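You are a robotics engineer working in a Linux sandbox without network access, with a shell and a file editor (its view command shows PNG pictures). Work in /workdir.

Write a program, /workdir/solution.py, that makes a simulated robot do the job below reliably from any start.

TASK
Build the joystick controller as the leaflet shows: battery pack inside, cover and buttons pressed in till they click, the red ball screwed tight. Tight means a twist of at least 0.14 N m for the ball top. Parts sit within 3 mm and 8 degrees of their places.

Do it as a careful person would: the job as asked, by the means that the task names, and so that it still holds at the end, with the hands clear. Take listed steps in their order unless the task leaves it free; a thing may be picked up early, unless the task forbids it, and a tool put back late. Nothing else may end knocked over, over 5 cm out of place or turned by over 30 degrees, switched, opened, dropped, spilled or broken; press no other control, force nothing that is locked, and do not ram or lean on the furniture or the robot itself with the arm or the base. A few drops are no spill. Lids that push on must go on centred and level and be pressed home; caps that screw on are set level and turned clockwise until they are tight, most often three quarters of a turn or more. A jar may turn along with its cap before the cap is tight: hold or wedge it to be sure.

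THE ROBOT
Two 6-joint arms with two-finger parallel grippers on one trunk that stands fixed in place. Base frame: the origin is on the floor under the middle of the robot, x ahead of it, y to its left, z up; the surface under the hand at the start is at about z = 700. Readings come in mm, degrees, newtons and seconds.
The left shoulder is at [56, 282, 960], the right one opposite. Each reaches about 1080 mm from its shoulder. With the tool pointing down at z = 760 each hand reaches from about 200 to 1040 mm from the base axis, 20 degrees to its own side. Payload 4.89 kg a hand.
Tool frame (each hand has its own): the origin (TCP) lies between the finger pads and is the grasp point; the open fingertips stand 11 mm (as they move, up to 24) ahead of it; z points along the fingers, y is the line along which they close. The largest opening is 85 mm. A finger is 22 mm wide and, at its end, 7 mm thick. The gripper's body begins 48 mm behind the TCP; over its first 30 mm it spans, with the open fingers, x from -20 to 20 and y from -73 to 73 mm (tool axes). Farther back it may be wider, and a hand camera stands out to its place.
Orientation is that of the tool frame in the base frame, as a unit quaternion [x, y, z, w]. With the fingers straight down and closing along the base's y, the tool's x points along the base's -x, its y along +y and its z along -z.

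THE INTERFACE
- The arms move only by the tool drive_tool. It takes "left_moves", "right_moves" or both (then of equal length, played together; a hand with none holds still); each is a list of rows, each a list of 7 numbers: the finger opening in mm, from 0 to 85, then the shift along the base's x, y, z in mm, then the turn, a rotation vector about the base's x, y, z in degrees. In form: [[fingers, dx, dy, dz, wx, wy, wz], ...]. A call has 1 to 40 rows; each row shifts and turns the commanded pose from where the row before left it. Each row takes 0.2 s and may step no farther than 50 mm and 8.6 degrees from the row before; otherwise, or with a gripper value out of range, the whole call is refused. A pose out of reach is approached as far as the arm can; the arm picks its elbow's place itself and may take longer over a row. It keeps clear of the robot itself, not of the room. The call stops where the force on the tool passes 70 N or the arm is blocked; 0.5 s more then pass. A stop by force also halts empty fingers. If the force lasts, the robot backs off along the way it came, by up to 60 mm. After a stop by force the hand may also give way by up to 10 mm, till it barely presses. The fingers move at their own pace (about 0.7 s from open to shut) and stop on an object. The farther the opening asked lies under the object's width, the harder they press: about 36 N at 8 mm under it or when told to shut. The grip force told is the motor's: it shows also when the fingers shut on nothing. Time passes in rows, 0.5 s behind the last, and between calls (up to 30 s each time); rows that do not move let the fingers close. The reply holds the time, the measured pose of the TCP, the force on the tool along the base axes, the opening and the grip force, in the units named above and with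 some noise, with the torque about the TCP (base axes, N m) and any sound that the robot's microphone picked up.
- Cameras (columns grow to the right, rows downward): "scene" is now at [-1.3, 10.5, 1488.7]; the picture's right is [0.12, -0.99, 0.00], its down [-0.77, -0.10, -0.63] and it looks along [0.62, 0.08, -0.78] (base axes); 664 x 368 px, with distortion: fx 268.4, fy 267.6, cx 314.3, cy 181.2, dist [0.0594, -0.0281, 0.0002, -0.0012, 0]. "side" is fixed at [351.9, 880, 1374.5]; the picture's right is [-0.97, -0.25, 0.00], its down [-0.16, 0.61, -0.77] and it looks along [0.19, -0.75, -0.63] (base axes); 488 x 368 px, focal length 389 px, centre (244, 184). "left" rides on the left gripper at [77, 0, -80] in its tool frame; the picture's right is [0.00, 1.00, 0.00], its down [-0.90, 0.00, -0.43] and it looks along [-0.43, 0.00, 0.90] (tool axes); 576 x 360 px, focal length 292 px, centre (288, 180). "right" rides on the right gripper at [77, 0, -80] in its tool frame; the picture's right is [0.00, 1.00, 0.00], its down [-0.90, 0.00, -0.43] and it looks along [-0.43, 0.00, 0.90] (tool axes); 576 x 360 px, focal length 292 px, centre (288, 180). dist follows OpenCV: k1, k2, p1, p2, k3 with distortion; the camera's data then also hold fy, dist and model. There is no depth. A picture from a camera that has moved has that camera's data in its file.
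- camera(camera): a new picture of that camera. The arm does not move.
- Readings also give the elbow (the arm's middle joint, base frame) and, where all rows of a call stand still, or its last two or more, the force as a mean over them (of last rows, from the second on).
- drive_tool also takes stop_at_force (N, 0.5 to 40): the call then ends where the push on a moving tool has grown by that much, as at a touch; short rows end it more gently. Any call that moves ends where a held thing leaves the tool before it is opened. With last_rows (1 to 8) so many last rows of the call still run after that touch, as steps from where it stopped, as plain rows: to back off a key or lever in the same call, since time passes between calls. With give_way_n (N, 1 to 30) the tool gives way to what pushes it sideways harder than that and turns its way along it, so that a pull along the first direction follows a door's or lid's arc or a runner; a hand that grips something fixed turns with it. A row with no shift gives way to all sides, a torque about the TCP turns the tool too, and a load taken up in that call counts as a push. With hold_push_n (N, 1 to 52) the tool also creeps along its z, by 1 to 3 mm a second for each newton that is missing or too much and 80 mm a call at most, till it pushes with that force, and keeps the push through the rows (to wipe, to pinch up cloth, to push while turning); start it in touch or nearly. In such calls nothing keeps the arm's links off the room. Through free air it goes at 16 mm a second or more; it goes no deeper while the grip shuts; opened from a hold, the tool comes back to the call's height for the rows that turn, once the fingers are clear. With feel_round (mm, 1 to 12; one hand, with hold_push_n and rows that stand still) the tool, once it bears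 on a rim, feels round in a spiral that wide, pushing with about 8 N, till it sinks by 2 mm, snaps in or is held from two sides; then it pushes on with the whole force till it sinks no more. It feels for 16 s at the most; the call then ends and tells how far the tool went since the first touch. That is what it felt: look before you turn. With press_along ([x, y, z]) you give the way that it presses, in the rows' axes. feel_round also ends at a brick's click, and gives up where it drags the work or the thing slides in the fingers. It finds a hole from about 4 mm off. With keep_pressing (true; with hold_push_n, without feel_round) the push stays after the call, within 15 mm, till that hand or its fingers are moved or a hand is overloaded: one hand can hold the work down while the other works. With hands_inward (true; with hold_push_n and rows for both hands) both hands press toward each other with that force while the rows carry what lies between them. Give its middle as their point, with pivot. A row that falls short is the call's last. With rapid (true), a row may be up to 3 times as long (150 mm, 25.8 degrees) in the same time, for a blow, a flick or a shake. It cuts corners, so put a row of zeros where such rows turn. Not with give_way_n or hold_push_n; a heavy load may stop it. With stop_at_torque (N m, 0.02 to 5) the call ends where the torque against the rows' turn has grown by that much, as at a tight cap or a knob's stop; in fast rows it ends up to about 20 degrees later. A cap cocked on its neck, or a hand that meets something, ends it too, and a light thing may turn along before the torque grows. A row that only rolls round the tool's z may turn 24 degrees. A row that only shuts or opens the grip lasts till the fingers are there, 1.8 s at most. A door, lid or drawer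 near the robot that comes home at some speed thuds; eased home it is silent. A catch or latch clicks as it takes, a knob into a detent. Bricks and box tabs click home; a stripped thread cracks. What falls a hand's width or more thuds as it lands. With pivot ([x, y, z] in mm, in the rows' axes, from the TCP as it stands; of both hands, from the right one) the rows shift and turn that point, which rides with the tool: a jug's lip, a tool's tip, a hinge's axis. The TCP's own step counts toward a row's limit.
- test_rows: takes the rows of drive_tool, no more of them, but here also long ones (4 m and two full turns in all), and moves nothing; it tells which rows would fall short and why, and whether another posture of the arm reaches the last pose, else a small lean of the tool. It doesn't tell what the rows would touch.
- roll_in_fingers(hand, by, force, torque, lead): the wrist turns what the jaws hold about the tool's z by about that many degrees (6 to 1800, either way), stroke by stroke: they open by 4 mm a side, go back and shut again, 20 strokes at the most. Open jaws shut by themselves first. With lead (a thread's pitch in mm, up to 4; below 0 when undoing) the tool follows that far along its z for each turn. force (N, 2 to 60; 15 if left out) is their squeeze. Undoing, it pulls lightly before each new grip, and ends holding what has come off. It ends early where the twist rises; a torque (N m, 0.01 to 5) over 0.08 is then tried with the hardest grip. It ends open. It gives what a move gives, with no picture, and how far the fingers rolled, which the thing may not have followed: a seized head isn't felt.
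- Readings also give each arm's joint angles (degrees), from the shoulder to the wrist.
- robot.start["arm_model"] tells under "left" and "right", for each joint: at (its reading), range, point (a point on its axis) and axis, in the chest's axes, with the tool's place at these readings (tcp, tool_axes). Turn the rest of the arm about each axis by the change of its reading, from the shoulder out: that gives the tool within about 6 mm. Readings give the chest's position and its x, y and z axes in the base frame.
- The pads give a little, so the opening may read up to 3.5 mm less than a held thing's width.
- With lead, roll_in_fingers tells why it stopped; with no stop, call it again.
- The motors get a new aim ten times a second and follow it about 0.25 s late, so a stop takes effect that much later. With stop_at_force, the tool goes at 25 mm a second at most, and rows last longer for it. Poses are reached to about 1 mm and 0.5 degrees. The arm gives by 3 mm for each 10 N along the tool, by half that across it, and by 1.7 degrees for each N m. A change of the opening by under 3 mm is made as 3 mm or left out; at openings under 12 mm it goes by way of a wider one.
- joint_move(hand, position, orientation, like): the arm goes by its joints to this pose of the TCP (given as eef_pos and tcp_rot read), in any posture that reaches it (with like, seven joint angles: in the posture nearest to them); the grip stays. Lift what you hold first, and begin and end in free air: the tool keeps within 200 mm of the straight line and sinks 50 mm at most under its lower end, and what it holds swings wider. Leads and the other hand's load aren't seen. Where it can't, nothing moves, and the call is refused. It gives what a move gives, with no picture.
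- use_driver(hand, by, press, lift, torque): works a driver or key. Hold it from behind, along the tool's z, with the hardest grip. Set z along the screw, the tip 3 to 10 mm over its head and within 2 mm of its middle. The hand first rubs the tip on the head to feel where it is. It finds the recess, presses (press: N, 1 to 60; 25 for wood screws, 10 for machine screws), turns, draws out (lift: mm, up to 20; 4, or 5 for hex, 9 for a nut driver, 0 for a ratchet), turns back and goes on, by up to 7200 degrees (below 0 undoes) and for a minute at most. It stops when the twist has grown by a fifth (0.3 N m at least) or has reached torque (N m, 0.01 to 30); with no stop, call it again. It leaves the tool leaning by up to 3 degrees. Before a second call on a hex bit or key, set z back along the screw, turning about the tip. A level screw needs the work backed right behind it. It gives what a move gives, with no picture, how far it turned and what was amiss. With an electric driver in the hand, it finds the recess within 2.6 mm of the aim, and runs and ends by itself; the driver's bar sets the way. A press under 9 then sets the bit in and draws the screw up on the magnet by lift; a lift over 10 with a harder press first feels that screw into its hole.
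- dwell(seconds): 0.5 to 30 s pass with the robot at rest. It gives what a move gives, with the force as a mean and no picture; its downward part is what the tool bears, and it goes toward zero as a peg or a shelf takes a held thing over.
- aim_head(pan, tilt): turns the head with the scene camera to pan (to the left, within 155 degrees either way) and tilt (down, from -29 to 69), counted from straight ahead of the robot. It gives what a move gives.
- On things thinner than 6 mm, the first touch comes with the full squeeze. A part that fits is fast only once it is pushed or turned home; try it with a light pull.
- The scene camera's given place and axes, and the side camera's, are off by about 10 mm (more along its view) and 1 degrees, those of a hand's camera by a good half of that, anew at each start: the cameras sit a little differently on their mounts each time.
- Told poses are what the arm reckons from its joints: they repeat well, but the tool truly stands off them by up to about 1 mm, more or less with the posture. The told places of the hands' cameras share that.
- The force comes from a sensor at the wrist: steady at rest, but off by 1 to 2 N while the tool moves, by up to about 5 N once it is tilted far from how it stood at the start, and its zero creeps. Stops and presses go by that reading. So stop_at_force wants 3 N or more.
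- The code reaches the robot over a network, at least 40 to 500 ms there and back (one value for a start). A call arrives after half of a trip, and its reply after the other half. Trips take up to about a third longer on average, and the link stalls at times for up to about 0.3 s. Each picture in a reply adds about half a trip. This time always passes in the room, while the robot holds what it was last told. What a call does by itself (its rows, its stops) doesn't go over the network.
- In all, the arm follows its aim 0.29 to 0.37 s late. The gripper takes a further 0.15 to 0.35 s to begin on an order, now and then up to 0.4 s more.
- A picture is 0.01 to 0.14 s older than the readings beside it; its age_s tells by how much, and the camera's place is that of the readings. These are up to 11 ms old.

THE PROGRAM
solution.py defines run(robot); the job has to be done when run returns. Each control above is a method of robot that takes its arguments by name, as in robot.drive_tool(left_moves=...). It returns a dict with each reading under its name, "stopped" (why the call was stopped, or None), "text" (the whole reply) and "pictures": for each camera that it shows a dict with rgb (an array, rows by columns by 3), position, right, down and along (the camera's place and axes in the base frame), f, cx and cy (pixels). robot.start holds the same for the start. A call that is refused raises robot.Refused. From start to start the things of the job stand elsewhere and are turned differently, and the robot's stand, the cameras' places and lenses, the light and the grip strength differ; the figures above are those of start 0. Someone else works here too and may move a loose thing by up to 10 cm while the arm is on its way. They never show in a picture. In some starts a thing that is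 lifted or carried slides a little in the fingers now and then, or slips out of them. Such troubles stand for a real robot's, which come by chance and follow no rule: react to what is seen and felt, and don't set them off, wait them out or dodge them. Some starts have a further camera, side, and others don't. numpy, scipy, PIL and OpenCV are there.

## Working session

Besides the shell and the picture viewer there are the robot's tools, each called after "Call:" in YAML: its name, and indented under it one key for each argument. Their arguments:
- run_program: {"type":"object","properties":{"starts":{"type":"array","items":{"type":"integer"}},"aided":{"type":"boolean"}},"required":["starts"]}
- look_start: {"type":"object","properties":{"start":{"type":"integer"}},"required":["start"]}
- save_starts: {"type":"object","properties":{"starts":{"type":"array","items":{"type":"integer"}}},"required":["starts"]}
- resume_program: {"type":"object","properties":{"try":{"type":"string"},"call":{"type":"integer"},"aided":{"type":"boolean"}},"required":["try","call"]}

Start 0 reads:
t: 0.0
left_eef_pos: [660.8, 270.8, 997.8]
left_tcp_rot: [-0.001, 1.0, 0.0, 0.0]
left_wrist_force: [0.0, 0.0, 0.0]
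left_torque: [0.0, 0.0, 0.0]
left_width: 85.3
left_grasp_force: 0.2
left_joint angles: [1.5, 18.2, 0.0, 90.2, 108.4, 90.0, 1.5]
left_elbow: [192.1, 410.0, 1364.1]
right_eef_pos: [593.6, -153.1, 985.0]
right_tcp_rot: [0.0, 1.0, 0.0, 0.0]
right_wrist_force: [0.0, 0.0, 0.0]
right_torque: [0.0, 0.0, 0.0]
right_width: 85.3
right_grasp_force: 0.1
right_joint angles: [13.6, 15.8, 0.0, 95.5, 111.3, 90.0, 13.6]
right_elbow: [170.9, -385.9, 1369.1]
chest position: [0.1, -0.0, 960.1]
chest axes: [[1.0, 0.0004, 0.0], [-0.0004, 1.0, 0.0], [0.0, 0.0, 1.0]]
head pan, tilt: [7.1, 51.2]
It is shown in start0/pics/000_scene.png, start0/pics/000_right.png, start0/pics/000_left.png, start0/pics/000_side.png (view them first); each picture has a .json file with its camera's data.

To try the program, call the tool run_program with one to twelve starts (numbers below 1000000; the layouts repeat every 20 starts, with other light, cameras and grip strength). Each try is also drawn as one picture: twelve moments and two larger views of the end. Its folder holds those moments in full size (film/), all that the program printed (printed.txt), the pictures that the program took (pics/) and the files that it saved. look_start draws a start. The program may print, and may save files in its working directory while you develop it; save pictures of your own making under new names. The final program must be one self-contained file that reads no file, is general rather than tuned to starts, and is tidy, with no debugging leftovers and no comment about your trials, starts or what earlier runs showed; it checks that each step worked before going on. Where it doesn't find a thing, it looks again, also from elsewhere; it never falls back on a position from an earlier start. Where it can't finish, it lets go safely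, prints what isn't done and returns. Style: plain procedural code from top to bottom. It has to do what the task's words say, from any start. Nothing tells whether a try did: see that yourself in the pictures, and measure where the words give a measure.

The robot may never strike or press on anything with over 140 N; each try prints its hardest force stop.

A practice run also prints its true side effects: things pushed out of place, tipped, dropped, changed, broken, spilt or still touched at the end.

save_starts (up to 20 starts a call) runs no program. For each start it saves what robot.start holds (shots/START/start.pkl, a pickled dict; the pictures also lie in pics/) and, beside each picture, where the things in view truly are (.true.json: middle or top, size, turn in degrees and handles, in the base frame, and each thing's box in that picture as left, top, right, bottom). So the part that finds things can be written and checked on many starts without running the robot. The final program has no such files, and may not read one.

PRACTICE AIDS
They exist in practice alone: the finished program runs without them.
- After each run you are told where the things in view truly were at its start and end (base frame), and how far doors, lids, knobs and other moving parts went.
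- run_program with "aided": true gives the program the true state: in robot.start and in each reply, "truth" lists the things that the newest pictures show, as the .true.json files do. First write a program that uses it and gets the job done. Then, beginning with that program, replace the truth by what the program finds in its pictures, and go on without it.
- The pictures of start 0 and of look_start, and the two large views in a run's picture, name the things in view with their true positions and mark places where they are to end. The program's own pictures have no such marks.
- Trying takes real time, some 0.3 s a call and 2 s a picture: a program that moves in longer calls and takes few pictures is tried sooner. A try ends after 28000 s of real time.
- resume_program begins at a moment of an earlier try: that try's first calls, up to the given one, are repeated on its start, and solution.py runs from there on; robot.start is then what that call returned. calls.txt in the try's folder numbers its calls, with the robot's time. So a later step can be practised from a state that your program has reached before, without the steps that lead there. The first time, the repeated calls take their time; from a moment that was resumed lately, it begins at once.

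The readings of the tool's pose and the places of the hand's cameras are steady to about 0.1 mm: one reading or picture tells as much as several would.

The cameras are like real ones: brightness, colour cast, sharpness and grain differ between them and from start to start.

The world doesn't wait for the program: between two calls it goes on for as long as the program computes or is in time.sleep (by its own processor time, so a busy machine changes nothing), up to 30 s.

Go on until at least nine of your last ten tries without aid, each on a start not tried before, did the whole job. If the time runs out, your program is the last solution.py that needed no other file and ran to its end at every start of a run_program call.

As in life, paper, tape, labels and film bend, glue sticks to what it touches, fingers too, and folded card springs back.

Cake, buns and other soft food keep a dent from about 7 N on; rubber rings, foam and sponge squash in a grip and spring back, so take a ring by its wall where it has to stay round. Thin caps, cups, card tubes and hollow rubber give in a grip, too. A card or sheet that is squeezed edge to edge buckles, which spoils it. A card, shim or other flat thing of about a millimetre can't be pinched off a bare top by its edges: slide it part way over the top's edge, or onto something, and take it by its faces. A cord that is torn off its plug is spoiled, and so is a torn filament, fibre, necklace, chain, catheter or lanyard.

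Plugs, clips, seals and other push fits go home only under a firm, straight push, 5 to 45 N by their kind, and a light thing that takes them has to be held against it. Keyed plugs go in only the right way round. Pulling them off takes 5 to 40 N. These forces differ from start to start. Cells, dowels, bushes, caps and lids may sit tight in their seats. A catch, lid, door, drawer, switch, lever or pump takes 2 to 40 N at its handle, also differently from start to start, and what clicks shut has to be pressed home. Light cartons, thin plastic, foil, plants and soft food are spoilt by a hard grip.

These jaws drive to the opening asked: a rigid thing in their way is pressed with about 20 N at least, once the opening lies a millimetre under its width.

```bash
cd /workdir; ls -laR . | head -50; cat start0/pics/*.json; nproc; free -g; python3 -c "import cv2, numpy, scipy; print(cv2.__version__, numpy.__version__, scipy.__version__)"
```

```text
.:
total 16
drwxr-xr-x  4 agent agent 4096 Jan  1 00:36 .
drwxr-xr-x 22 root  root  4096 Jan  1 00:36 ..
drwxr-xr-x  2 agent agent 4096 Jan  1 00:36 pics
drwxr-xr-x  3 agent agent 4096 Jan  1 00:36 start0

./pics:
total 8
drwxr-xr-x 2 agent agent 4096 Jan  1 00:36 .
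drwxr-xr-x 4 agent agent 4096 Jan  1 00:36 ..

./start0:
total 12
drwxr-xr-x 3 agent agent 4096 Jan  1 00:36 .
drwxr-xr-x 4 agent agent 4096 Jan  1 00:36 ..
drwxr-xr-x 2 agent agent 4096 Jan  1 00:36 pics

./start0/pics:
total 1228
drwxr-xr-x 2 agent agent   4096 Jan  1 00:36 .
drwxr-xr-x 3 agent agent   4096 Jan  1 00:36 ..
-rw-r--r-- 1 agent agent    191 Jan  1  1970 000_left.json
-rw-r--r-- 1 agent agent 297282 Jan  1  1970 000_left.png
-rw-r--r-- 1 agent agent    193 Jan  1  1970 000_right.json
-rw-r--r-- 1 agent agent 273931 Jan  1  1970 000_right.png
-rw-r--r-- 1 agent agent    273 Jan  1  1970 000_scene.json
-rw-r--r-- 1 agent agent 350530 Jan  1  1970 000_scene.png
-rw-r--r-- 1 agent agent    196 Jan  1  1970 000_side.json
-rw-r--r-- 1 agent agent 305249 Jan  1  1970 000_side.png
{"position": [583.4, 272.0, 1077.8], "right": [0.0006, 1.0, 0.0006], "down": [0.903, -0.0007, 0.4296], "along": [0.4296, 0.0003, -0.903], "f": 292.3, "cx": 288.0, "cy": 180.0, "age_s": 0.024}{"position": [515.9, -152.1, 1064.8], "right": [0.0019, 1.0, 0.0014], "down": [0.9024, -0.0023, 0.4309], "along": [0.4309, 0.0005, -0.9024], "f": 292.3, "cx": 288.0, "cy": 180.0, "age_s": 0.04}{"position": [-1.3, 10.5, 1488.7], "right": [0.1235, -0.9923, 0.0], "down": [-0.7736, -0.0963, -0.6263], "along": [0.6215, 0.0774, -0.7796], "f": 268.4, "cx": 314.3, "cy": 181.2, "fy": 267.6, "dist": [0.0594, -0.0281, 0.0002, -0.0012, 0], "model": "radial", "age_s": 0.023}{"position": [351.9, 880.0, 1374.5], "right": [-0.9689, -0.2474, 0.0], "down": [-0.1567, 0.6135, -0.774], "along": [0.1915, -0.7499, -0.6332], "f": 388.8, "cx": 244.0, "cy": 184.0, "age_s": 0.084}2
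               total        used        free      shared  buff/cache   available
Mem:               3           0           3           0           0           3
Swap:              0           0           0
4.12.0 2.3.5 1.16.1
```

View /workdir/start0/pics/000_scene.png

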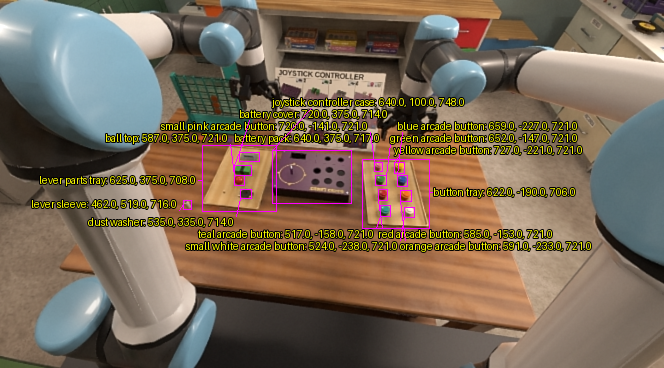

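View /workdir/start0/pics/000_right.png

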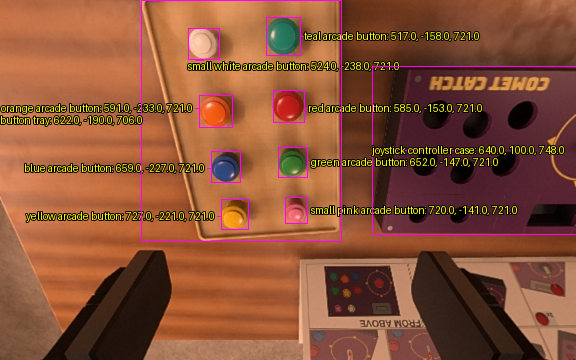

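View /workdir/start0/pics/000_left.png

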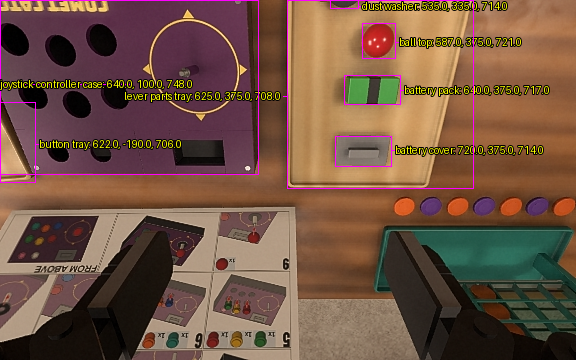

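View /workdir/start0/pics/000_side.png

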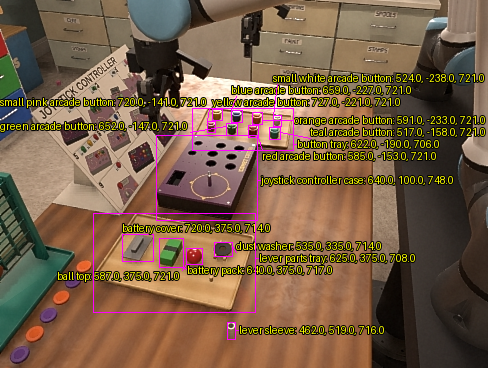

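Call:
save_starts:
  starts: [0,1,2,3,4,5,6,7,8,9,10,11,12,13,14,15,16,17,18,19]

```text
shots/0: start.pkl, pics/000_scene.true.json, pics/000_right.true.json, pics/000_left.true.json, pics/000_side.true.json
shots/1: start.pkl, pics/000_scene.true.json, pics/000_right.true.json, pics/000_left.true.json, pics/000_side.true.json
shots/2: start.pkl, pics/000_scene.true.json, pics/000_right.true.json, pics/000_left.true.json, pics/000_side.true.json
shots/3: start.pkl, pics/000_scene.true.json, pics/000_right.true.json, pics/000_left.true.json, pics/000_side.true.json
shots/4: start.pkl, pics/000_scene.true.json, pics/000_right.true.json, pics/000_left.true.json, pics/000_side.true.json
shots/5: start.pkl, pics/000_scene.true.json, pics/000_right.true.json, pics/000_left.true.json, pics/000_side.true.json
shots/6: start.pkl, pics/000_scene.true.json, pics/000_right.true.json, pics/000_left.true.json, pics/000_side.true.json
shots/7: start.pkl, pics/000_scene.true.json, pics/000_right.true.json, pics/000_left.true.json, pics/000_side.true.json
shots/8: start.pkl, pics/000_scene.true.json, pics/000_right.true.json, pics/000_left.true.json, pics/000_side.true.json
shots/9: start.pkl, pics/000_scene.true.json, pics/000_right.true.json, pics/000_left.true.json, pics/000_side.true.json
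shots/10: start.pkl, pics/000_scene.true.json, pics/000_right.true.json, pics/000_left.true.json, pics/000_side.true.json
shots/11: start.pkl, pics/000_scene.true.json, pics/000_right.true.json, pics/000_left.true.json, pics/000_side.true.json
shots/12: start.pkl, pics/000_scene.true.json, pics/000_right.true.json, pics/000_left.true.json, pics/000_side.true.json
shots/13: start.pkl, pics/000_scene.true.json, pics/000_right.true.json, pics/000_left.true.json, pics/000_side.true.json
shots/14: start.pkl, pics/000_scene.true.json, pics/000_right.true.json, pics/000_left.true.json, pics/000_side.true.json
shots/15: start.pkl, pics/000_scene.true.json, pics/000_right.true.json, pics/000_left.true.json, pics/000_side.true.json
shots/16: start.pkl, pics/000_scene.true.json, pics/000_right.true.json, pics/000_left.true.json, pics/000_side.true.json
shots/17: start.pkl, pics/000_scene.true.json, pics/000_right.true.json, pics/000_left.true.json, pics/000_side.true.json
shots/18: start.pkl, pics/000_scene.true.json, pics/000_right.true.json, pics/000_left.true.json, pics/000_side.true.json
shots/19: start.pkl, pics/000_scene.true.json, pics/000_right.true.json, pics/000_left.true.json, pics/000_side.true.json
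```

Call:
look_start:
  start: 1

```text
t: 0.0
left_eef_pos: [530.5, 181.7, 988.8]
left_tcp_rot: [0.0, 1.0, 0.0, 0.0]
left_wrist_force: [0.0, 0.0, 0.0]
left_torque: [0.0, 0.0, 0.0]
left_width: 85.3
left_grasp_force: 0.0
left_joint angles: [12.1, 6.5, 0.0, 106.2, 112.7, 90.0, 12.2]
left_elbow: [105.8, 403.2, 1381.9]
right_eef_pos: [637.7, -283.4, 1002.2]
right_tcp_rot: [0.0, 1.0, 0.0, 0.0]
right_wrist_force: [0.0, 0.0, 0.0]
right_torque: [0.0, 0.0, 0.0]
right_width: 85.3
right_grasp_force: 0.1
right_joint angles: [0.2, 14.6, 0.0, 94.3, 108.9, 90.0, 0.3]
right_elbow: [166.9, -413.1, 1371.0]
chest position: [-0.2, -0.1, 959.9]
chest axes: [[1.0, 0.0, 0.0], [0.0, 1.0, 0.0], [0.0, 0.0, 1.0]]
head pan, tilt: [7.6, 50.6]
pictures: runs/002_start1/pics/000_scene.png, runs/002_start1/pics/000_right.png, runs/002_start1/pics/000_left.png, runs/002_start1/pics/000_side.png
```

```bash
cd /workdir; ls shots/0 shots/0/pics; cat shots/0/pics/000_scene.true.json; python3 -c "
import pickle
d=pickle.load(open('shots/0/start.pkl','rb'))
for k,v in d.items():
    if k=='pictures':
        for c,p in v.items(): print(c,{a:(b if a!='rgb' else b.shape) for a,b in p.items()})
    else: print(k,v)
"
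```

```text
shots/0:
pics
start.pkl

shots/0/pics:
000_left.json
000_left.png
000_left.true.json
000_right.json
000_right.png
000_right.true.json
000_scene.json
000_scene.png
000_scene.true.json
000_side.json
000_side.png
000_side.true.json
{"time_s": 0.0, "things": [{"name": "battery pack", "centre": [640.0, 375.0, 717.0], "size": [58.0, 30.0, 24.0], "yaw": -90.0, "tilt": 0, "foot_top_z": [705.0, 729.0], "box": [234, 165, 251, 175]}, {"name": "lever sleeve", "centre": [462.0, 519.0, 716.0], "size": [14.0, 14.0, 33.0], "yaw": -29.0, "tilt": 0, "foot_top_z": [700.0, 733.0], "box": [183, 200, 191, 209]}, {"name": "dust washer", "centre": [535.0, 335.0, 714.0], "size": [40.0, 40.0, 3.0], "yaw": -90.0, "tilt": 0, "foot_top_z": [713.0, 716.0], "box": [240, 189, 251, 198]}, {"name": "red arcade button", "centre": [585.0, -153.0, 721.0], "size": [34.0, 34.0, 32.0], "yaw": -175.0, "tilt": 0, "foot_top_z": [705.0, 737.0], "box": [378, 189, 387, 200]}, {"name": "yellow arcade button", "centre": [727.0, -221.0, 721.0], "size": [34.0, 34.0, 32.0], "yaw": -175.0, "tilt": 0, "foot_top_z": [705.0, 737.0], "box": [394, 162, 404, 173]}, {"name": "green arcade button", "centre": [652.0, -147.0, 721.0], "size": [34.0, 34.0, 32.0], "yaw": -175.0, "tilt": 0, "foot_top_z": [705.0, 737.0], "box": [375, 175, 386, 185]}, {"name": "blue arcade button", "centre": [659.0, -227.0, 721.0], "size": [34.0, 34.0, 32.0], "yaw": -175.0, "tilt": 0, "foot_top_z": [705.0, 737.0], "box": [397, 175, 407, 186]}, {"name": "orange arcade button", "centre": [591.0, -233.0, 721.0], "size": [34.0, 34.0, 32.0], "yaw": -175.0, "tilt": 0, "foot_top_z": [705.0, 737.0], "box": [400, 190, 411, 201]}, {"name": "teal arcade button", "centre": [517.0, -158.0, 721.0], "size": [34.0, 34.0, 32.0], "yaw": -175.0, "tilt": 0, "foot_top_z":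 [705.0, 737.0], "box": [380, 205, 390, 216]}, {"name": "small white arcade button", "centre": [524.0, -238.0, 721.0], "size": [28.0, 28.0, 32.0], "yaw": -175.0, "tilt": 0, "foot_top_z": [705.0, 737.0], "box": [404, 207, 414, 217]}, {"name": "small pink arcade button", "centre": [720.0, -141.0, 721.0], "size": [28.0, 28.0, 32.0], "yaw": -175.0, "tilt": 0, "foot_top_z": [705.0, 737.0], "box": [374, 162, 382, 171]}, {"name": "battery cover", "centre": [720.0, 375.0, 714.0], "size": [70.0, 42.0, 18.0], "yaw": -90.0, "tilt": 0, "foot_top_z": [705.0, 723.0], "box": [239, 152, 259, 161]}, {"name": "ball top", "centre": [587.0, 375.0, 721.0], "size": [35.0, 35.0, 32.0], "yaw": -180.0, "tilt": 0, "foot_top_z": [705.0, 737.0], "box": [234, 175, 244, 185]}, {"name": "button tray", "centre": [622.0, -190.0, 706.0], "size": [200.0, 300.0, 12.0], "yaw": -85.0, "tilt": 0, "foot_top_z": [700.0, 712.0], "box": [362, 159, 429, 228]}, {"name": "lever parts tray", "centre": [625.0, 375.0, 708.0], "size": [200.0, 300.0, 17.0], "yaw": -90.0, "tilt": 0, "foot_top_z": [700.0, 717.0], "box": [202, 145, 276, 211]}, {"name": "joystick controller case", "centre": [640.0, 100.0, 748.0], "size": [270.0, 190.0, 96.0], "yaw": -90.0, "tilt": 0, "foot_top_z": [700.0, 796.0], "box": [272, 150, 351, 203]}]}stopped None
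text t: 0.0
left_eef_pos: [660.8, 270.8, 997.8]
left_tcp_rot: [-0.001, 1.0, 0.0, 0.0]
left_wrist_force: [0.0, 0.0, 0.0]
left_torque: [0.0, 0.0, 0.0]
left_width: 85.3
left_grasp_force: 0.2
left_joint angles: [1.5, 18.2, 0.0, 90.2, 108.4, 90.0, 1.5]
left_elbow: [192.1, 410.0, 1364.1]
right_eef_pos: [593.6, -153.1, 985.0]
right_tcp_rot: [0.0, 1.0, 0.0, 0.0]
right_wrist_force: [0.0, 0.0, 0.0]
right_torque: [0.0, 0.0, 0.0]
right_width: 85.3
right_grasp_force: 0.1
right_joint angles: [13.6, 15.8, 0.0, 95.5, 111.3, 90.0, 13.6]
right_elbow: [170.9, -385.9, 1369.1]
chest position: [0.1, -0.0, 960.1]
chest axes: [[1.0, 0.0004, 0.0], [-0.0004, 1.0, 0.0], [0.0, 0.0, 1.0]]
head pan, tilt: [7.1, 51.2]
t 0.0
left_eef_pos [660.8, 270.8, 997.8]
left_tcp_rot [-0.001, 1.0, 0.0, 0.0]
left_wrist_force [0.0, 0.0, 0.0]
left_torque [0.0, 0.0, 0.0]
left_width 85.3
left_grasp_force 0.2
left_joint angles [1.5, 18.2, 0.0, 90.2, 108.4, 90.0, 1.5]
left_elbow [192.1, 410.0, 1364.1]
right_eef_pos [593.6, -153.1, 985.0]
right_tcp_rot [0.0, 1.0, 0.0, 0.0]
right_wrist_force [0.0, 0.0, 0.0]
right_torque [0.0, 0.0, 0.0]
right_width 85.3
right_grasp_force 0.1
right_joint angles [13.6, 15.8, 0.0, 95.5, 111.3, 90.0, 13.6]
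right_elbow [170.9, -385.9, 1369.1]
chest position [0.1, -0.0, 960.1]
chest axes [[1.0, 0.0004, 0.0], [-0.0004, 1.0, 0.0], [0.0, 0.0, 1.0]]
head pan, tilt [7.1, 51.2]
scene {'position': array([-1.3000e+00,  1.0500e+01,  1.4887e+03]), 'right': array([ 0.1235, -0.9923,  0.    ]), 'down': array([-0.7736, -0.0963, -0.6263]), 'along': array([ 0.6215,  0.0774, -0.7796]), 'f': 268.4, 'cx': 314.3, 'cy': 181.2, 'fy': 267.6, 'dist': array([ 0.0594, -0.0281,  0.0002, -0.0012,  0.    ]), 'model': 'radial', 'age_s': 0.023, 'rgb': (368, 664, 3)}
right {'position': array([ 515.9, -152.1, 1064.8]), 'right': array([0.0019, 1.    , 0.0014]), 'down': array([ 0.9024, -0.0023,  0.4309]), 'along': array([ 4.309e-01,  5.000e-04, -9.024e-01]), 'f': 292.3, 'cx': 288.0, 'cy': 180.0, 'age_s': 0.04, 'rgb': (360, 576, 3)}
left {'position': array([ 583.4,  272. , 1077.8]), 'right': array([6.e-04, 1.e+00, 6.e-04]), 'down': array([ 9.030e-01, -7.000e-04,  4.296e-01]), 'along': array([ 4.296e-01,  3.000e-04, -9.030e-01]), 'f': 292.3, 'cx': 288.0, 'cy': 180.0, 'age_s': 0.024, 'rgb': (360, 576, 3)}
side {'position': array([ 351.9,  880. , 1374.5]), 'right': array([-0.9689, -0.2474,  0.    ]), 'down': array([-0.1567,  0.6135, -0.774 ]), 'along': array([ 0.1915, -0.7499, -0.6332]), 'f': 388.8, 'cx': 244.0, 'cy': 184.0, 'age_s': 0.084, 'rgb': (368, 488, 3)}
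arm_model {'left': {'at': [1.46, 18.21, 0.0, 90.25, 108.42, 90.01, 1.52], 'range': [[-170.0, 170.0], [-95.0, 112.0], [0.0, 0.0], [2.0, 164.0], [-66.0, 273.0], [-170.0, 170.0], [-175.0, 175.0]], 'point': [[60.0, 420.0, 0.0], [56.5, 282.0, 0.0], [56.5, 282.0, 0.0], [192.6, 409.6, 403.7], [564.3, 400.2, 279.6], [561.1, 273.2, 279.6], [661.0, 270.7, 179.6]], 'axis': [[0.0, 0.0, -1.0], [0.0255, 0.9997, 0.0], [0.0, 0.0, 0.0], [0.0255, 0.9997, 0.0], [-0.0255, -0.9997, 0.0], [0.9997, -0.0255, -0.0005], [0.0005, -0.0001, 1.0]], 'slides': [False, False, False, False, False, False, False], 'tcp': [660.9, 270.7, 37.5], 'tool_axes': [[-1.0, -0.001, 0.0005], [-0.001, 1.0, 0.0001], [-0.0005, 0.0001, -1.0]]}, 'right': {'at': [13.57, 15.8, 0.0, 95.45, 111.31, 89.97, 13.58], 'range': [[-170.0, 170.0], [-95.0, 112.0], [0.0, 0.0], [2.0, 164.0], [-66.0, 273.0], [-170.0, 170.0], [-175.0, 175.0]], 'point': [[60.0, -420.0, 0.0], [27.6, -285.9, 0.0], [27.6, -285.9, 0.0], [170.9, -386.0, 408.9], [526.0, -300.3, 266.8], [496.2, -176.9, 266.8], [593.5, -153.3, 166.9]], 'axis': [[0.0, 0.0, 1.0], [-0.2346, 0.9721, 0.0], [0.0, 0.0, 0.0], [-0.2346, 0.9721, 0.0], [0.2346, -0.9721, 0.0], [-0.9721, -0.2346, -0.001], [0.0009, 0.0008, -1.0]], 'slides': [False, False, False, False, False, False, False], 'tcp': [593.6, -153.2, 24.9], 'tool_axes': [[-1.0, 0.0002, -0.0009], [0.0002, 1.0, 0.0008], [0.0009, 0.0008, -1.0]]}}
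```

View /workdir/runs/002_start1/pics/000_scene.png

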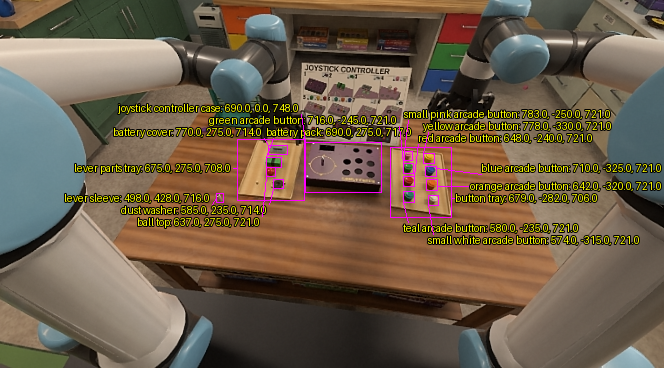

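```bash
cd /workdir; python3 -c "
import json,pickle,glob
for s in range(20):
    T={}
    for f in glob.glob(f'shots/{s}/pics/*.true.json'):
        for t in json.load(open(f))['things']: T[t['name']]=t
    d=pickle.load(open(f'shots/{s}/start.pkl','rb'))
    print(s,list(d['pictures']),d['left_eef_pos'],d['right_eef_pos'],d['pictures']['left']['f'],d['pictures']['right']['f'],d['pictures']['scene']['f'], d['chest position'])
    for n in ['joystick controller case','button tray','lever parts tray','lever sleeve','dust washer','ball top','battery pack','battery cover']:
        t=T.get(n)
        print('    ',n.split()[-1],t and (t['centre'],t['yaw']),end='')
    print()
    print('    extra',[n for n in T if n not in ['joystick controller case','button tray','lever parts tray','lever sleeve','dust washer','ball top','battery pack','battery cover'] and 'arcade' not in n], len(T))
" | sed 's/\.0//g'
python3 -c "
import pickle,numpy as np,cv2
ims=[]
for s in range(20):
    d=pickle.load(open(f'/workdir/shots/{s}/start.pkl','rb'))
    im=d['pictures']['scene']['rgb'][40:260,140:520].copy()
    cv2.putText(im,str(s),(5,20),0,0.7,(255,255,0),2)
    ims.append(im)
M=np.vstack([np.hstack(ims[i*4:i*4+4]) for i in range(5)])
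cv2.imwrite('/workdir/pics/all_scene.png',M[...,::-1])
"
```

```text
0 ['scene', 'right', 'left', 'side'] [660.8, 270.8, 997.8] [593.6, -153.1, 985] 292.3 292.3 268.4 [0.1, -0, 960.1]
     case ([640, 100, 748], -90)     tray ([622, -190, 706], -85)     tray ([625, 375, 708], -90)     sleeve ([462, 519, 716], -29)     washer ([535, 335, 714], -90)     top ([587, 375, 721], -180)     pack ([640, 375, 717], -90)     cover ([720, 375, 714], -90)
    extra [] 16
1 ['scene', 'right', 'left', 'side'] [530.5, 181.7, 988.8] [637.7, -283.4, 1002.2] 292.3 292.3 267.5 [-0.2, -0.1, 959.9]
     case ([690, 0, 748], -90)     tray ([679, -282, 706], -94)     tray ([675, 275, 708], -90)     sleeve ([498, 428, 716], -140)     washer ([585, 235, 714], -90)     top ([637, 275, 721], -180)     pack ([690, 275, 717], -90)     cover ([770, 275, 714], -90)
    extra [] 16
2 ['scene', 'right', 'left', 'side'] [587.7, 171, 1030.1] [666.5, -428.1, 1036.3] 292.3 292.3 311.3 [-0.1, -0, 960]
     case ([640, -50, 748], -90)     tray ([631, -346, 706], -93)     tray ([625, 236, 708], -92)     sleeve ([537, 279, 721], -92)     washer ([534, 199, 714], -92)     top ([588, 237, 721], 178)     pack ([640, 235, 717], -92)     cover ([720, 232, 714], -92)
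    extra [] 16
3 ['scene', 'right', 'left', 'side'] [559, 33.9, 1068.3] [477.8, -367.1, 1020.5] 292.3 292.3 287.2 [0.1, -0.2, 960.1]
     case ([590, -100, 748], -90)     tray ([575, -375, 706], -90)     tray ([575, 175, 708], -90)     sleeve ([457, 305, 716], 143)     washer ([485, 135, 714], -90)     top ([537, 175, 721], -180)     pack ([590, 175, 717], -90)     cover ([670, 175, 714], -90)
    extra [] 16
4 ['scene', 'right', 'left', 'side'] [531.9, 174.7, 1023.9] [516.7, -217.3, 1060.6] 292.3 292.3 301.5 [-0.1, 0.1, 960]
     case ([690, 50, 748], -90)     tray ([678, -270, 706], -87)     tray ([675, 325, 708], -90)     sleeve ([585, 365, 721], -90)     washer ([585, 285, 714], -90)     top ([637, 325, 721], -180)     pack ([690, 325, 717], -90)     cover ([770, 325, 714], -90)
    extra [] 16
5 ['scene', 'right', 'left', 'side'] [635.9, 187, 1009.6] [533.9, -301.6, 1029.8] 292.3 292.3 272.8 [-0, -0, 960]
     case ([590, 0, 748], -90)     tray ([575, -275, 706], -90)     tray ([575, 275, 708], -90)     sleeve ([485, 315, 721], -90)     washer ([485, 235, 714], -90)     top ([537, 275, 721], -180)     pack ([590, 275, 717], -90)     cover ([670, 275, 714], -90)
    extra [] 16
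6 ['scene', 'right', 'left', 'side'] [552, 226.1, 1022.9] [704.5, -371.7, 1044.3] 292.3 292.3 292.2 [0.1, -0, 960.1]
     case ([740, 50, 748], -90)     tray ([731, -230, 706], -94)     tray ([725, 325, 708], -90)     sleeve ([610, 450, 716], 2)     washer ([635, 285, 714], -90)     top ([687, 325, 721], -180)     pack ([740, 325, 717], -90)     cover ([820, 325, 714], -90)
    extra [] 16
7 ['scene', 'right', 'left', 'side'] [559.5, 330.6, 1044.9] [618.4, -149.9, 1009] 292.3 292.3 293.7 [0.1, -0.1, 959.9]
     case ([640, 100, 748], -90)     tray ([625, -175, 706], -90)     tray ([625, 375, 708], -90)     sleeve ([535, 415, 721], -90)     washer ([535, 335, 714], -90)     top ([587, 375, 721], -180)     pack ([640, 375, 717], -90)     cover ([720, 375, 714], -90)
    extra [] 16
8 ['scene', 'right', 'left', 'side'] [540.1, 147.3, 985.4] [484.6, -377.7, 1019.5] 292.3 292.3 255.6 [-0.1, 0.1, 960]
     case ([690, -50, 748], -90)     tray ([671, -373, 706], -84)     tray ([675, 225, 708], -90)     sleeve ([585, 265, 721], -90)     washer ([585, 185, 714], -90)     top ([637, 225, 721], -180)     pack ([690, 225, 717], -90)     cover ([770, 225, 714], -90)
    extra [] 16
9 ['scene', 'right', 'left', 'side'] [626, 240.5, 1028.5] [549.9, -273.1, 1019.7] 292.3 292.3 254.3 [0.1, -0.1, 960]
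     case ([640, 0, 748], -90)     tray ([625, -275, 706], -90)     tray ([628, 294, 708], -90)     sleeve ([538, 334, 721], -90)     washer ([538, 254, 714], -90)     top ([590, 294, 721], 180)     pack ([643, 294, 717], -90)     cover ([723, 294, 714], -90)
    extra [] 16
10 ['scene', 'right', 'left', 'side'] [598.5, 216.3, 991.9] [619.9, -226.7, 968.7] 292.3 292.3 260.6 [-0.2, -0, 960]
     case ([740, 50, 748], -90)     tray ([725, -225, 706], -90)     tray ([727, 307, 708], -91)     sleeve ([619, 463, 716], 8)     washer ([636, 270, 714], -91)     top ([689, 308, 721], 179)     pack ([742, 307, 717], -91)     cover ([822, 305, 714], -91)
    extra [] 16
11 ['scene', 'right', 'left', 'side'] [585.5, 296.1, 1007.3] [637.7, -306.2, 1009.1] 292.3 292.3 292.9 [0.1, 0.1, 959.9]
     case ([640, 50, 748], -90)     tray ([624, -235, 706], -89)     tray ([625, 325, 708], -90)     sleeve ([535, 365, 721], -90)     washer ([535, 285, 714], -90)     top ([587, 325, 721], -180)     pack ([640, 325, 717], -90)     cover ([720, 325, 714], -90)
    extra [] 16
12 ['scene', 'right', 'left', 'side'] [678.7, 257.3, 989.7] [668.9, -417.8, 1001.3] 292.3 292.3 274.6 [-0.1, 0.1, 959.9]
     case None     tray ([679, -283, 706], -84)     tray ([675, 275, 708], -90)     sleeve ([585, 315, 721], -90)     washer ([585, 235, 714], -90)     top ([637, 275, 721], -180)     pack ([690, 275, 717], -90)     cover ([770, 275, 714], -90)
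    extra ['game chip'] 16
13 ['scene', 'right', 'left', 'side'] [596.4, 208.8, 996.7] [632.8, -415.8, 1027.2] 292.3 292.3 261.1 [-0.1, 0.1, 959.9]
     case ([690, 0, 748], -90)     tray ([673, -310, 706], -84)     tray ([677, 263, 708], -90)     sleeve ([587, 302, 721], -90)     washer ([587, 222, 714], -90)     top ([639, 263, 721], -180)     pack ([692, 263, 717], -90)     cover ([772, 264, 714], -90)
    extra [] 16
14 ['scene', 'right', 'left', 'side'] [666.1, 299.8, 998.5] [558.7, -264.3, 1061.4] 292.3 292.3 317.1 [-0.2, 0, 960.1]
     case None     tray None     tray ([625, 325, 708], -90)     sleeve ([500, 472, 716], -147)     washer ([535, 285, 714], -90)     top ([587, 325, 721], -180)     pack ([640, 325, 717], -90)     cover ([720, 325, 714], -90)
    extra ['game chip'] 15
15 ['scene', 'right', 'left', 'side'] [538.8, 154.1, 1042.9] [517.1, -291.8, 1058.2] 292.3 292.3 254.8 [0.1, -0.2, 960]
     case ([740, 0, 748], -90)     tray ([724, -274, 706], -89)     tray ([725, 275, 708], -90)     sleeve ([643, 413, 716], -21)     washer ([635, 235, 714], -90)     top ([687, 275, 721], -180)     pack ([740, 275, 717], -90)     cover ([820, 275, 714], -90)
    extra [] 16
16 ['scene', 'right', 'left', 'side'] [574.4, 223.7, 1006.6] [621.5, -257.4, 1000] 292.3 292.3 276.2 [0.1, 0, 959.8]
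     case ([590, 50, 748], -90)     tray ([584, -225, 706], -88)     tray ([575, 325, 708], -90)     sleeve ([485, 365, 721], -90)     washer ([485, 285, 714], -90)     top ([537, 325, 721], -180)     pack ([590, 325, 717], -90)     cover ([670, 325, 714], -90)
    extra [] 16
17 ['scene', 'right', 'left', 'side'] [693.6, 229.5, 960.3] [672, -281.5, 1005.5] 292.3 292.3 286 [-0.1, -0, 960]
     case ([690, 50, 748], -90)     tray ([682, -231, 706], -93)     tray ([675, 325, 708], -90)     sleeve ([553, 472, 716], 5)     washer ([585, 285, 714], -90)     top ([637, 325, 721], -180)     pack ([690, 325, 717], -90)     cover ([770, 325, 714], -90)
    extra [] 16
18 ['scene', 'right', 'left', 'side'] [593.9, 83.5, 986.5] [527.8, -354.7, 1061.1] 292.3 292.3 269.4 [0.1, -0.1, 960]
     case ([590, -100, 748], -90)     tray ([581, -406, 706], -91)     tray ([575, 175, 708], -90)     sleeve ([485, 215, 721], -90)     washer ([485, 135, 714], -90)     top ([537, 175, 721], -180)     pack ([590, 175, 717], -90)     cover ([670, 175, 714], -90)
    extra [] 16
19 ['scene', 'right', 'left', 'side'] [534.7, 167.2, 1060] [644.1, -387.4, 1048.7] 292.3 292.3 261.9 [0, 0.2, 959.9]
     case ([640, 0, 748], -90)     tray ([627, -296, 706], -85)     tray ([625, 275, 708], -90)     sleeve ([535, 315, 721], -90)     washer ([535, 235, 714], -90)     top ([587, 275, 721], -180)     pack ([640, 275, 717], -90)     cover ([720, 275, 714], -90)
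    extra [] 16
```

View /workdir/pics/all_scene.png

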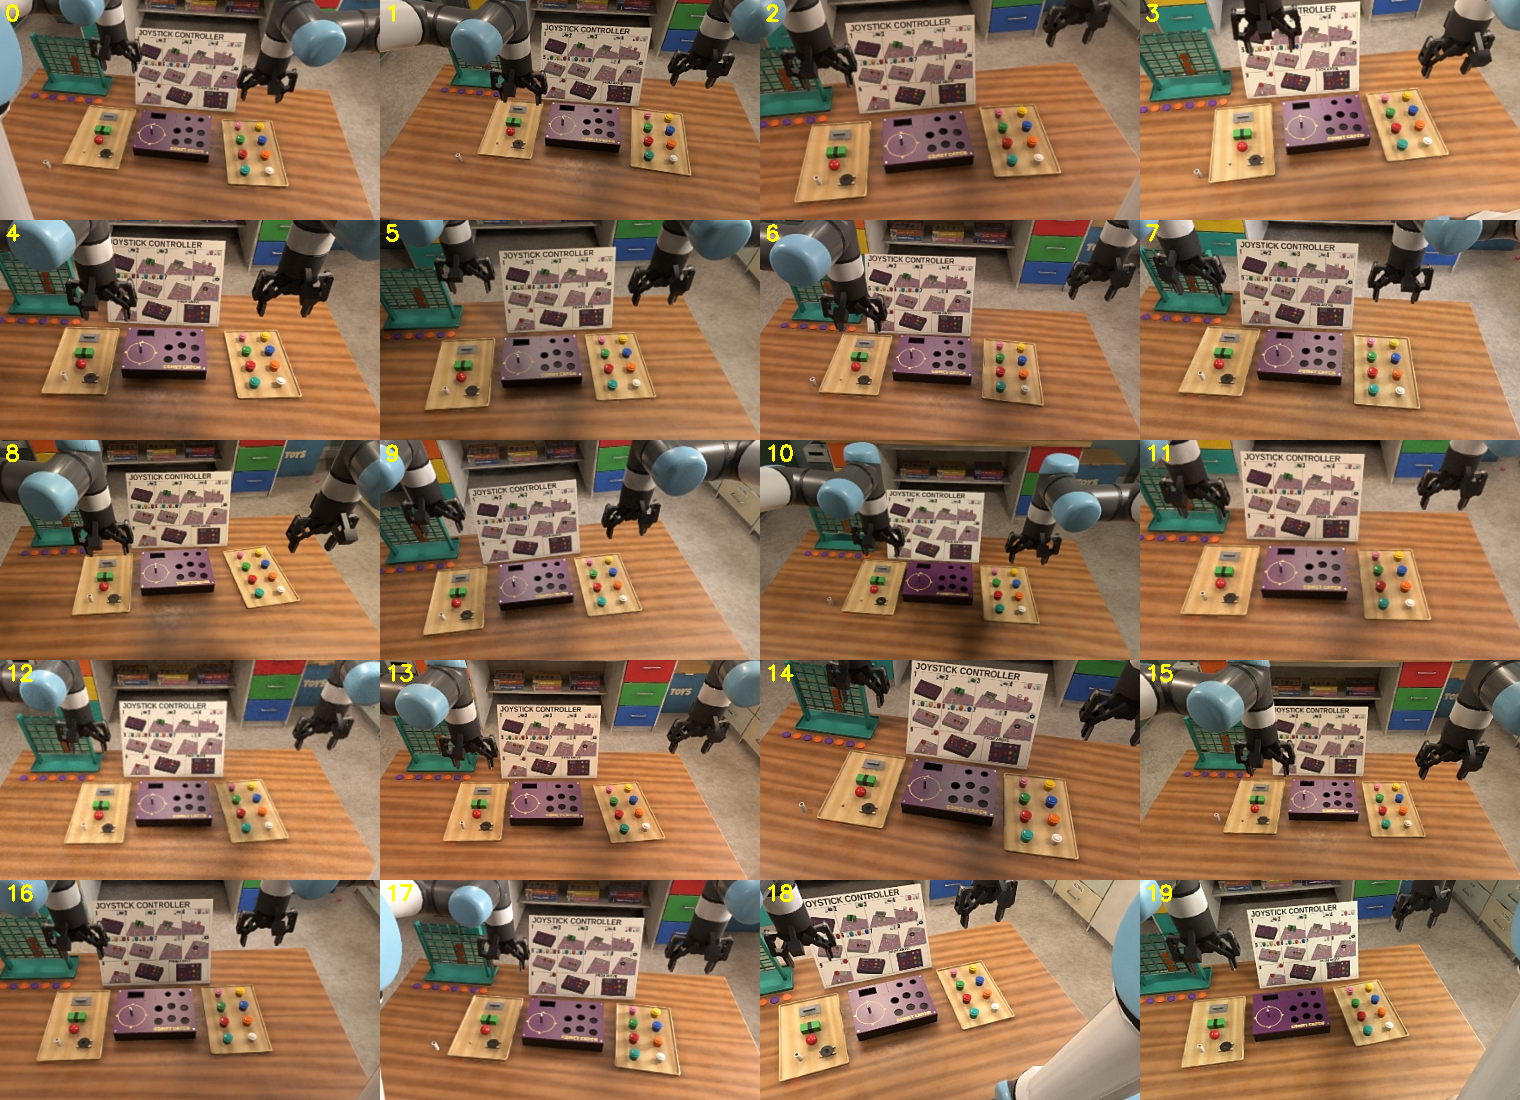

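```bash
mkdir -p /workdir/dev; cd /workdir; cat > dev/base.py <<'EOF'
import numpy as np, cv2, pickle
from scipy.spatial.transform import Rotation as Rot
DOWN = Rot.from_quat([0,1,0,0])
S = {}
def ori(yaw=0, pitch=0, roll=0):
    return Rot.from_euler('z', yaw, degrees=True)*Rot.from_euler('x', roll, degrees=True)*Rot.from_euler('y', -pitch, degrees=True)*DOWN
def init(robot):
    S['r']=robot; S['last']=robot.start
    for h in ('left','right'):
        S[h]=[np.array(robot.start[h+'_eef_pos'],float), Rot.from_quat(robot.start[h+'_tcp_rot']), 85.0]
def go(h, p=None, R=None, w=None, step=45, hold=0, **kw):
    p0,R0,w0=S[h]
    p=p0 if p is None else np.array(p,float); R=R0 if R is None else R; w=w0 if w is None else w
    d=p-p0; rv=(R*R0.inv()).as_rotvec(degrees=True)
    n=int(max(1,np.ceil(np.linalg.norm(d)/step),np.ceil(np.linalg.norm(rv)/8)))
    rows=[[float(w)]+list(map(float,d/n))+list(map(float,rv/n))]*n+[[float(w),0,0,0,0,0,0]]*hold
    r=S['r'].drive_tool(**{h+'_moves':rows},**kw)
    S[h]=[p,R,w]; S['last']=r
    if r['stopped']:
        S[h][0]=np.array(r[h+'_eef_pos'],float); S[h][1]=Rot.from_quat(r[h+'_tcp_rot'])
    print(h,'->',np.round(p,1),'at',r[h+'_eef_pos'],'F',r[h+'_wrist_force'],'w',r[h+'_width'],r[h+'_grasp_force'],'stop',r['stopped'],list(r['pictures']), 't', r['t'])
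    return r
def snap(h,name):
    r=S['r'].camera(camera=h)
    pickle.dump(r,open(name+'.pkl','wb'))
    return r
def campose(h,c,R):
    return np.array(c,float)-R.apply([77,0,-80])
EOF
cat dev/base.py > solution.py; cat >> solution.py <<'EOF'
def run(robot):
    init(robot)
    print(robot.start.get('truth'))
    go('right',[560,-330,1000])
    R=ori(0,35)
    r=go('left',campose('left',[600,100,1000],R),R)
    print(r['text'])
    r=snap('left','a0'); print(r['text'])
    for i,(y,z) in enumerate([(200,1010),(100,1010),(0,1010),(0,920),(100,920),(200,920)]):
        go('left',campose('left',[690,y,z],R),R)
        snap('left','b%d'%i)
    R=ori(0,0)
    go('left',campose('left',[560,100,1050],R),R)
    R=ori(0,-25.5)
    go('left',campose('left',[640,100,1020],R),R); snap('left','c0')
    go('left',campose('left',[640,170,940],R),R); snap('left','c1')
    go('left',campose('left',[640,40,940],R),R); snap('left','c2')
    go('left',campose('left',[600,375,940],R),R); snap('left','c3')
    R=ori(0,20)
    go('left',campose('left',[450,375,860],R),R); snap('left','c4')
    go('left',campose('left',[380,500,840],R),R); snap('left','c5')
    go('right',campose('right',[420,-190,850],R),R); snap('right','c6')
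EOF
```

```text
(no output)
```

Call:
run_program:
  starts: [0]
  aided: true

```text
start 0: the program ran to its end; ended at 30 s after 30 calls; force stops 0; side effects: none; picture: runs/003_start0/film.png
truly, at the start (base frame, mm): battery pack middle [640.0, 375.0, 717.0], turned -90.0 degrees; lever sleeve middle [462.0, 519.0, 716.0], turned -29.0 degrees; dust washer middle [535.0, 335.0, 714.0], turned -90.0 degrees; red arcade button middle [585.0, -153.0, 721.0], turned -175.0 degrees; yellow arcade button middle [727.0, -221.0, 721.0], turned -175.0 degrees; green arcade button middle [652.0, -147.0, 721.0], turned -175.0 degrees; blue arcade button middle [659.0, -227.0, 721.0], turned -175.0 degrees; orange arcade button middle [591.0, -233.0, 721.0], turned -175.0 degrees; teal arcade button middle [517.0, -158.0, 721.0], turned -175.0 degrees; small white arcade button middle [524.0, -238.0, 721.0], turned -175.0 degrees; small pink arcade button middle [720.0, -141.0, 721.0], turned -175.0 degrees; battery cover middle [720.0, 375.0, 714.0], turned -90.0 degrees; ball top middle [587.0, 375.0, 721.0], turned -180.0 degrees; button tray middle [622.0, -190.0, 706.0], turned -85.0 degrees; lever parts tray middle [625.0, 375.0, 708.0], turned -90.0 degrees; joystick controller case middle [640.0, 100.0, 748.0], turned -90.0 degrees
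truly, at the end (base frame, mm): battery pack middle [640.0, 375.0, 717.0], turned -90.0 degrees; lever sleeve middle [462.0, 519.0, 716.0], turned -29.0 degrees; dust washer middle [535.0, 335.0, 714.0], turned -90.0 degrees; red arcade button middle [585.0, -153.0, 721.0], turned -175.0 degrees; yellow arcade button middle [727.0, -221.0, 721.0], turned -175.0 degrees; green arcade button middle [652.0, -147.0, 721.0], turned -175.0 degrees; blue arcade button middle [659.0, -227.0, 721.0], turned -175.0 degrees; orange arcade button middle [591.0, -233.0, 721.0], turned -175.0 degrees; teal arcade button middle [517.0, -158.0, 721.0], turned -175.0 degrees; small white arcade button middle [524.0, -238.0, 721.0], turned -175.0 degrees; small pink arcade button middle [720.0, -141.0, 721.0], turned -175.0 degrees; battery cover middle [720.0, 375.0, 714.0], turned -90.0 degrees; ball top middle [587.0, 375.0, 721.0], turned -180.0 degrees; button tray middle [622.0, -190.0, 706.0], turned -85.0 degrees; lever parts tray middle [625.0, 375.0, 708.0], turned -90.0 degrees; joystick controller case middle [640.0, 100.0, 748.0], turned -90.0 degrees
0, 96.0], 'yaw': -90.0, 'tilt': 0, 'foot_top_z': [700.0, 796.0]}]
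right -> [ 560. -330. 1000.] at [559.9, -330.6, 1000.1] F [-0.1, 0.6, -0.3] w 85.3 0.1 stop None [] t 1.8
left -> [709.  100.  978.6] at [708.8, 99.2, 978.3] F [-0.2, -1.3, -0.4] w 85.3 0.1 stop None [] t 3.6
t: 3.6
left_eef_pos: [708.8, 99.2, 978.3]
left_tcp_rot: [0.001, 0.954, 0.001, 0.3]
left_wrist_force: [-0.2, -1.3, -0.4]
left_torque: [0.16, 0.02, 0.13]
left_width: 85.3
left_grasp_force: 0.1
left_joint angles: [19.3, 25.2, 0.0, 99.3, 157.9, 101.0, 16.0]
left_elbow: [228.9, 352.9, 1343.9]
right_eef_pos: [560.0, -330.5, 999.9]
right_tcp_rot: [0.0, 1.0, 0.0, 0.0]
right_wrist_force: [0.0, 0.5, -0.5]
right_torque: [-0.09, 0.0, -0.01]
right_width: 85.3
right_grasp_force: 0.1
right_joint angles: [-5.1, 3.3, 0.0, 108.0, 111.4, 90.0, -5.1]
right_elbow: [85.1, -415.1, 1384.0]
left joints allow a turn about the tool's z of: [190.0, -160.0]
chest position: [0.1, -0.1, 960.1]
chest axes: [[1.0, -0.0001, 0.0], [0.0001, 1.0, 0.0001], [0.0, -0.0001, 1.0]]
head pan, tilt: [7.1, 51.2]
taken
left -> [799.  200.  988.6] at [798.7, 199.6, 988.5] F [-0.2, -1.8, 0.1] w 85.3 0.0 stop None [] t 5.1
left -> [799.  100.  988.6] at [799.2, 99.4, 988.2] F [0.4, -1.1, -0.1] w 85.3 0.1 stop None [] t 6.5
left -> [799.    0.  988.6] at [798.9, -0.2, 988.5] F [-0.5, -1.1, -0.4] w 85.3 0.0 stop None [] t 8.0
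left -> [799.    0.  898.6] at [799.1, -0.2, 899.0] F [0.0, -2.0, 0.0] w 85.3 0.0 stop None [] t 9.3
left -> [799.  100.  898.6] at [798.8, 99.9, 898.4] F [0.1, -1.4, -0.1] w 85.3 0.1 stop None [] t 10.8
left -> [799.  200.  898.6] at [798.7, 199.1, 898.8] F [-0.1, -1.3, -0.1] w 85.3 0.1 stop None [] t 12.3
left -> [637. 100. 970.] at [636.0, 99.4, 970.3] F [0.5, -0.7, 0.0] w 85.3 0.0 stop None [] t 14.2
left -> [675.1 100.  914.6] at [675.0, 99.8, 914.5] F [-1.6, 0.4, 0.3] w 85.3 0.0 stop None [] t 15.8
left -> [675.1 170.  834.6] at [674.5, 169.4, 834.5] F [-0.5, 0.5, 0.4] w 85.3 0.1 stop None [] t 18.2
left -> [675.1  40.  834.6] at [675.1, 40.5, 834.7] F [0.0, 0.7, 0.0] w 85.3 0.2 stop None [] t 20.8
left -> [635.1 375.  834.6] at [635.0, 375.4, 834.7] F [-0.7, 0.5, 0.5] w 85.3 0.0 stop None [] t 23.4
left -> [549.7 375.  811.2] at [550.1, 374.8, 811.5] F [0.3, -1.2, -0.7] w 85.3 0.1 stop None [] t 26.5
left -> [479.7 500.  791.2] at [479.7, 499.5, 791.3] F [-0.1, -0.6, -0.2] w 85.3 0.1 stop None [] t 28.2
right -> [ 519.7 -190.   801.2] at [519.3, -190.4, 801.7] F [0.5, 0.7, 0.3] w 85.3 0.1 stop None [] t 30.3
```

```bash
cd /workdir; ls -R runs/003_start0 | head -80; cat runs/003_start0/calls.txt | head; python3 -c "
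import pickle,cv2,numpy as np,glob
def L(n): 
    r=pickle.load(open(glob.glob(f'runs/003_start0/**/{n}.pkl',recursive=True)[0],'rb')); return list(r['pictures'].values())[0]['rgb'][::-1,::-1,::-1]
r=pickle.load(open(glob.glob(f'runs/003_start0/**/a0.pkl',recursive=True)[0],'rb')); print(r.keys())
cv2.imwrite('pics/a0.png',cv2.resize(L('a0'),None,fx=2.5,fy=2.5,interpolation=cv2.INTER_CUBIC))
M=np.vstack([np.hstack([L('b0'),L('b1'),L('b2')]),np.hstack([L('b5'),L('b4'),L('b3')])])
cv2.imwrite('pics/b.png',M)
M=np.vstack([np.hstack([L('c0'),L('c1'),L('c2')]),np.hstack([L('c3'),L('c4'),L('c6')])])
cv2.imwrite('pics/c.png',M)
"
```

```text
runs/003_start0:
a0.pkl
b0.pkl
b1.pkl
b2.pkl
b3.pkl
b4.pkl
b5.pkl
c0.pkl
c1.pkl
c2.pkl
c3.pkl
c4.pkl
c5.pkl
c6.pkl
calls.txt
film
film.png
pics
printed.txt
solution.py

runs/003_start0/film:
00_0s.png
01_5s.png
02_5s.png
03_11s.png
04_11s.png
05_16s.png
06_16s.png
07_21s.png
08_21s.png
09_26s.png
10_26s.png
11_30s.png

runs/003_start0/pics:
000_left.json
000_left.png
000_right.json
000_right.png
000_scene.json
000_scene.png
000_side.json
000_side.png
003_left.json
003_left.png
006_left.json
006_left.png
008_left.json
008_left.png
010_left.json
010_left.png
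012_left.json
012_left.png
015_left.json
015_left.png
017_left.json
017_left.png
020_left.json
020_left.png
023_left.json
023_left.png
025_left.json
025_left.png
028_left.json
028_left.png
031_left.json
031_left.png
033_left.json
033_left.png
035_right.json
035_right.png
1 1.8 s drive_tool
2 3.6 s drive_tool
3 3.6 s camera
4 5.1 s drive_tool
5 5.1 s camera
6 6.5 s drive_tool
7 6.6 s camera
8 8.0 s drive_tool
9 8.1 s camera
10 9.3 s drive_tool
dict_keys(['stopped', 'text', 'taken', 'truth', 'pictures'])
```

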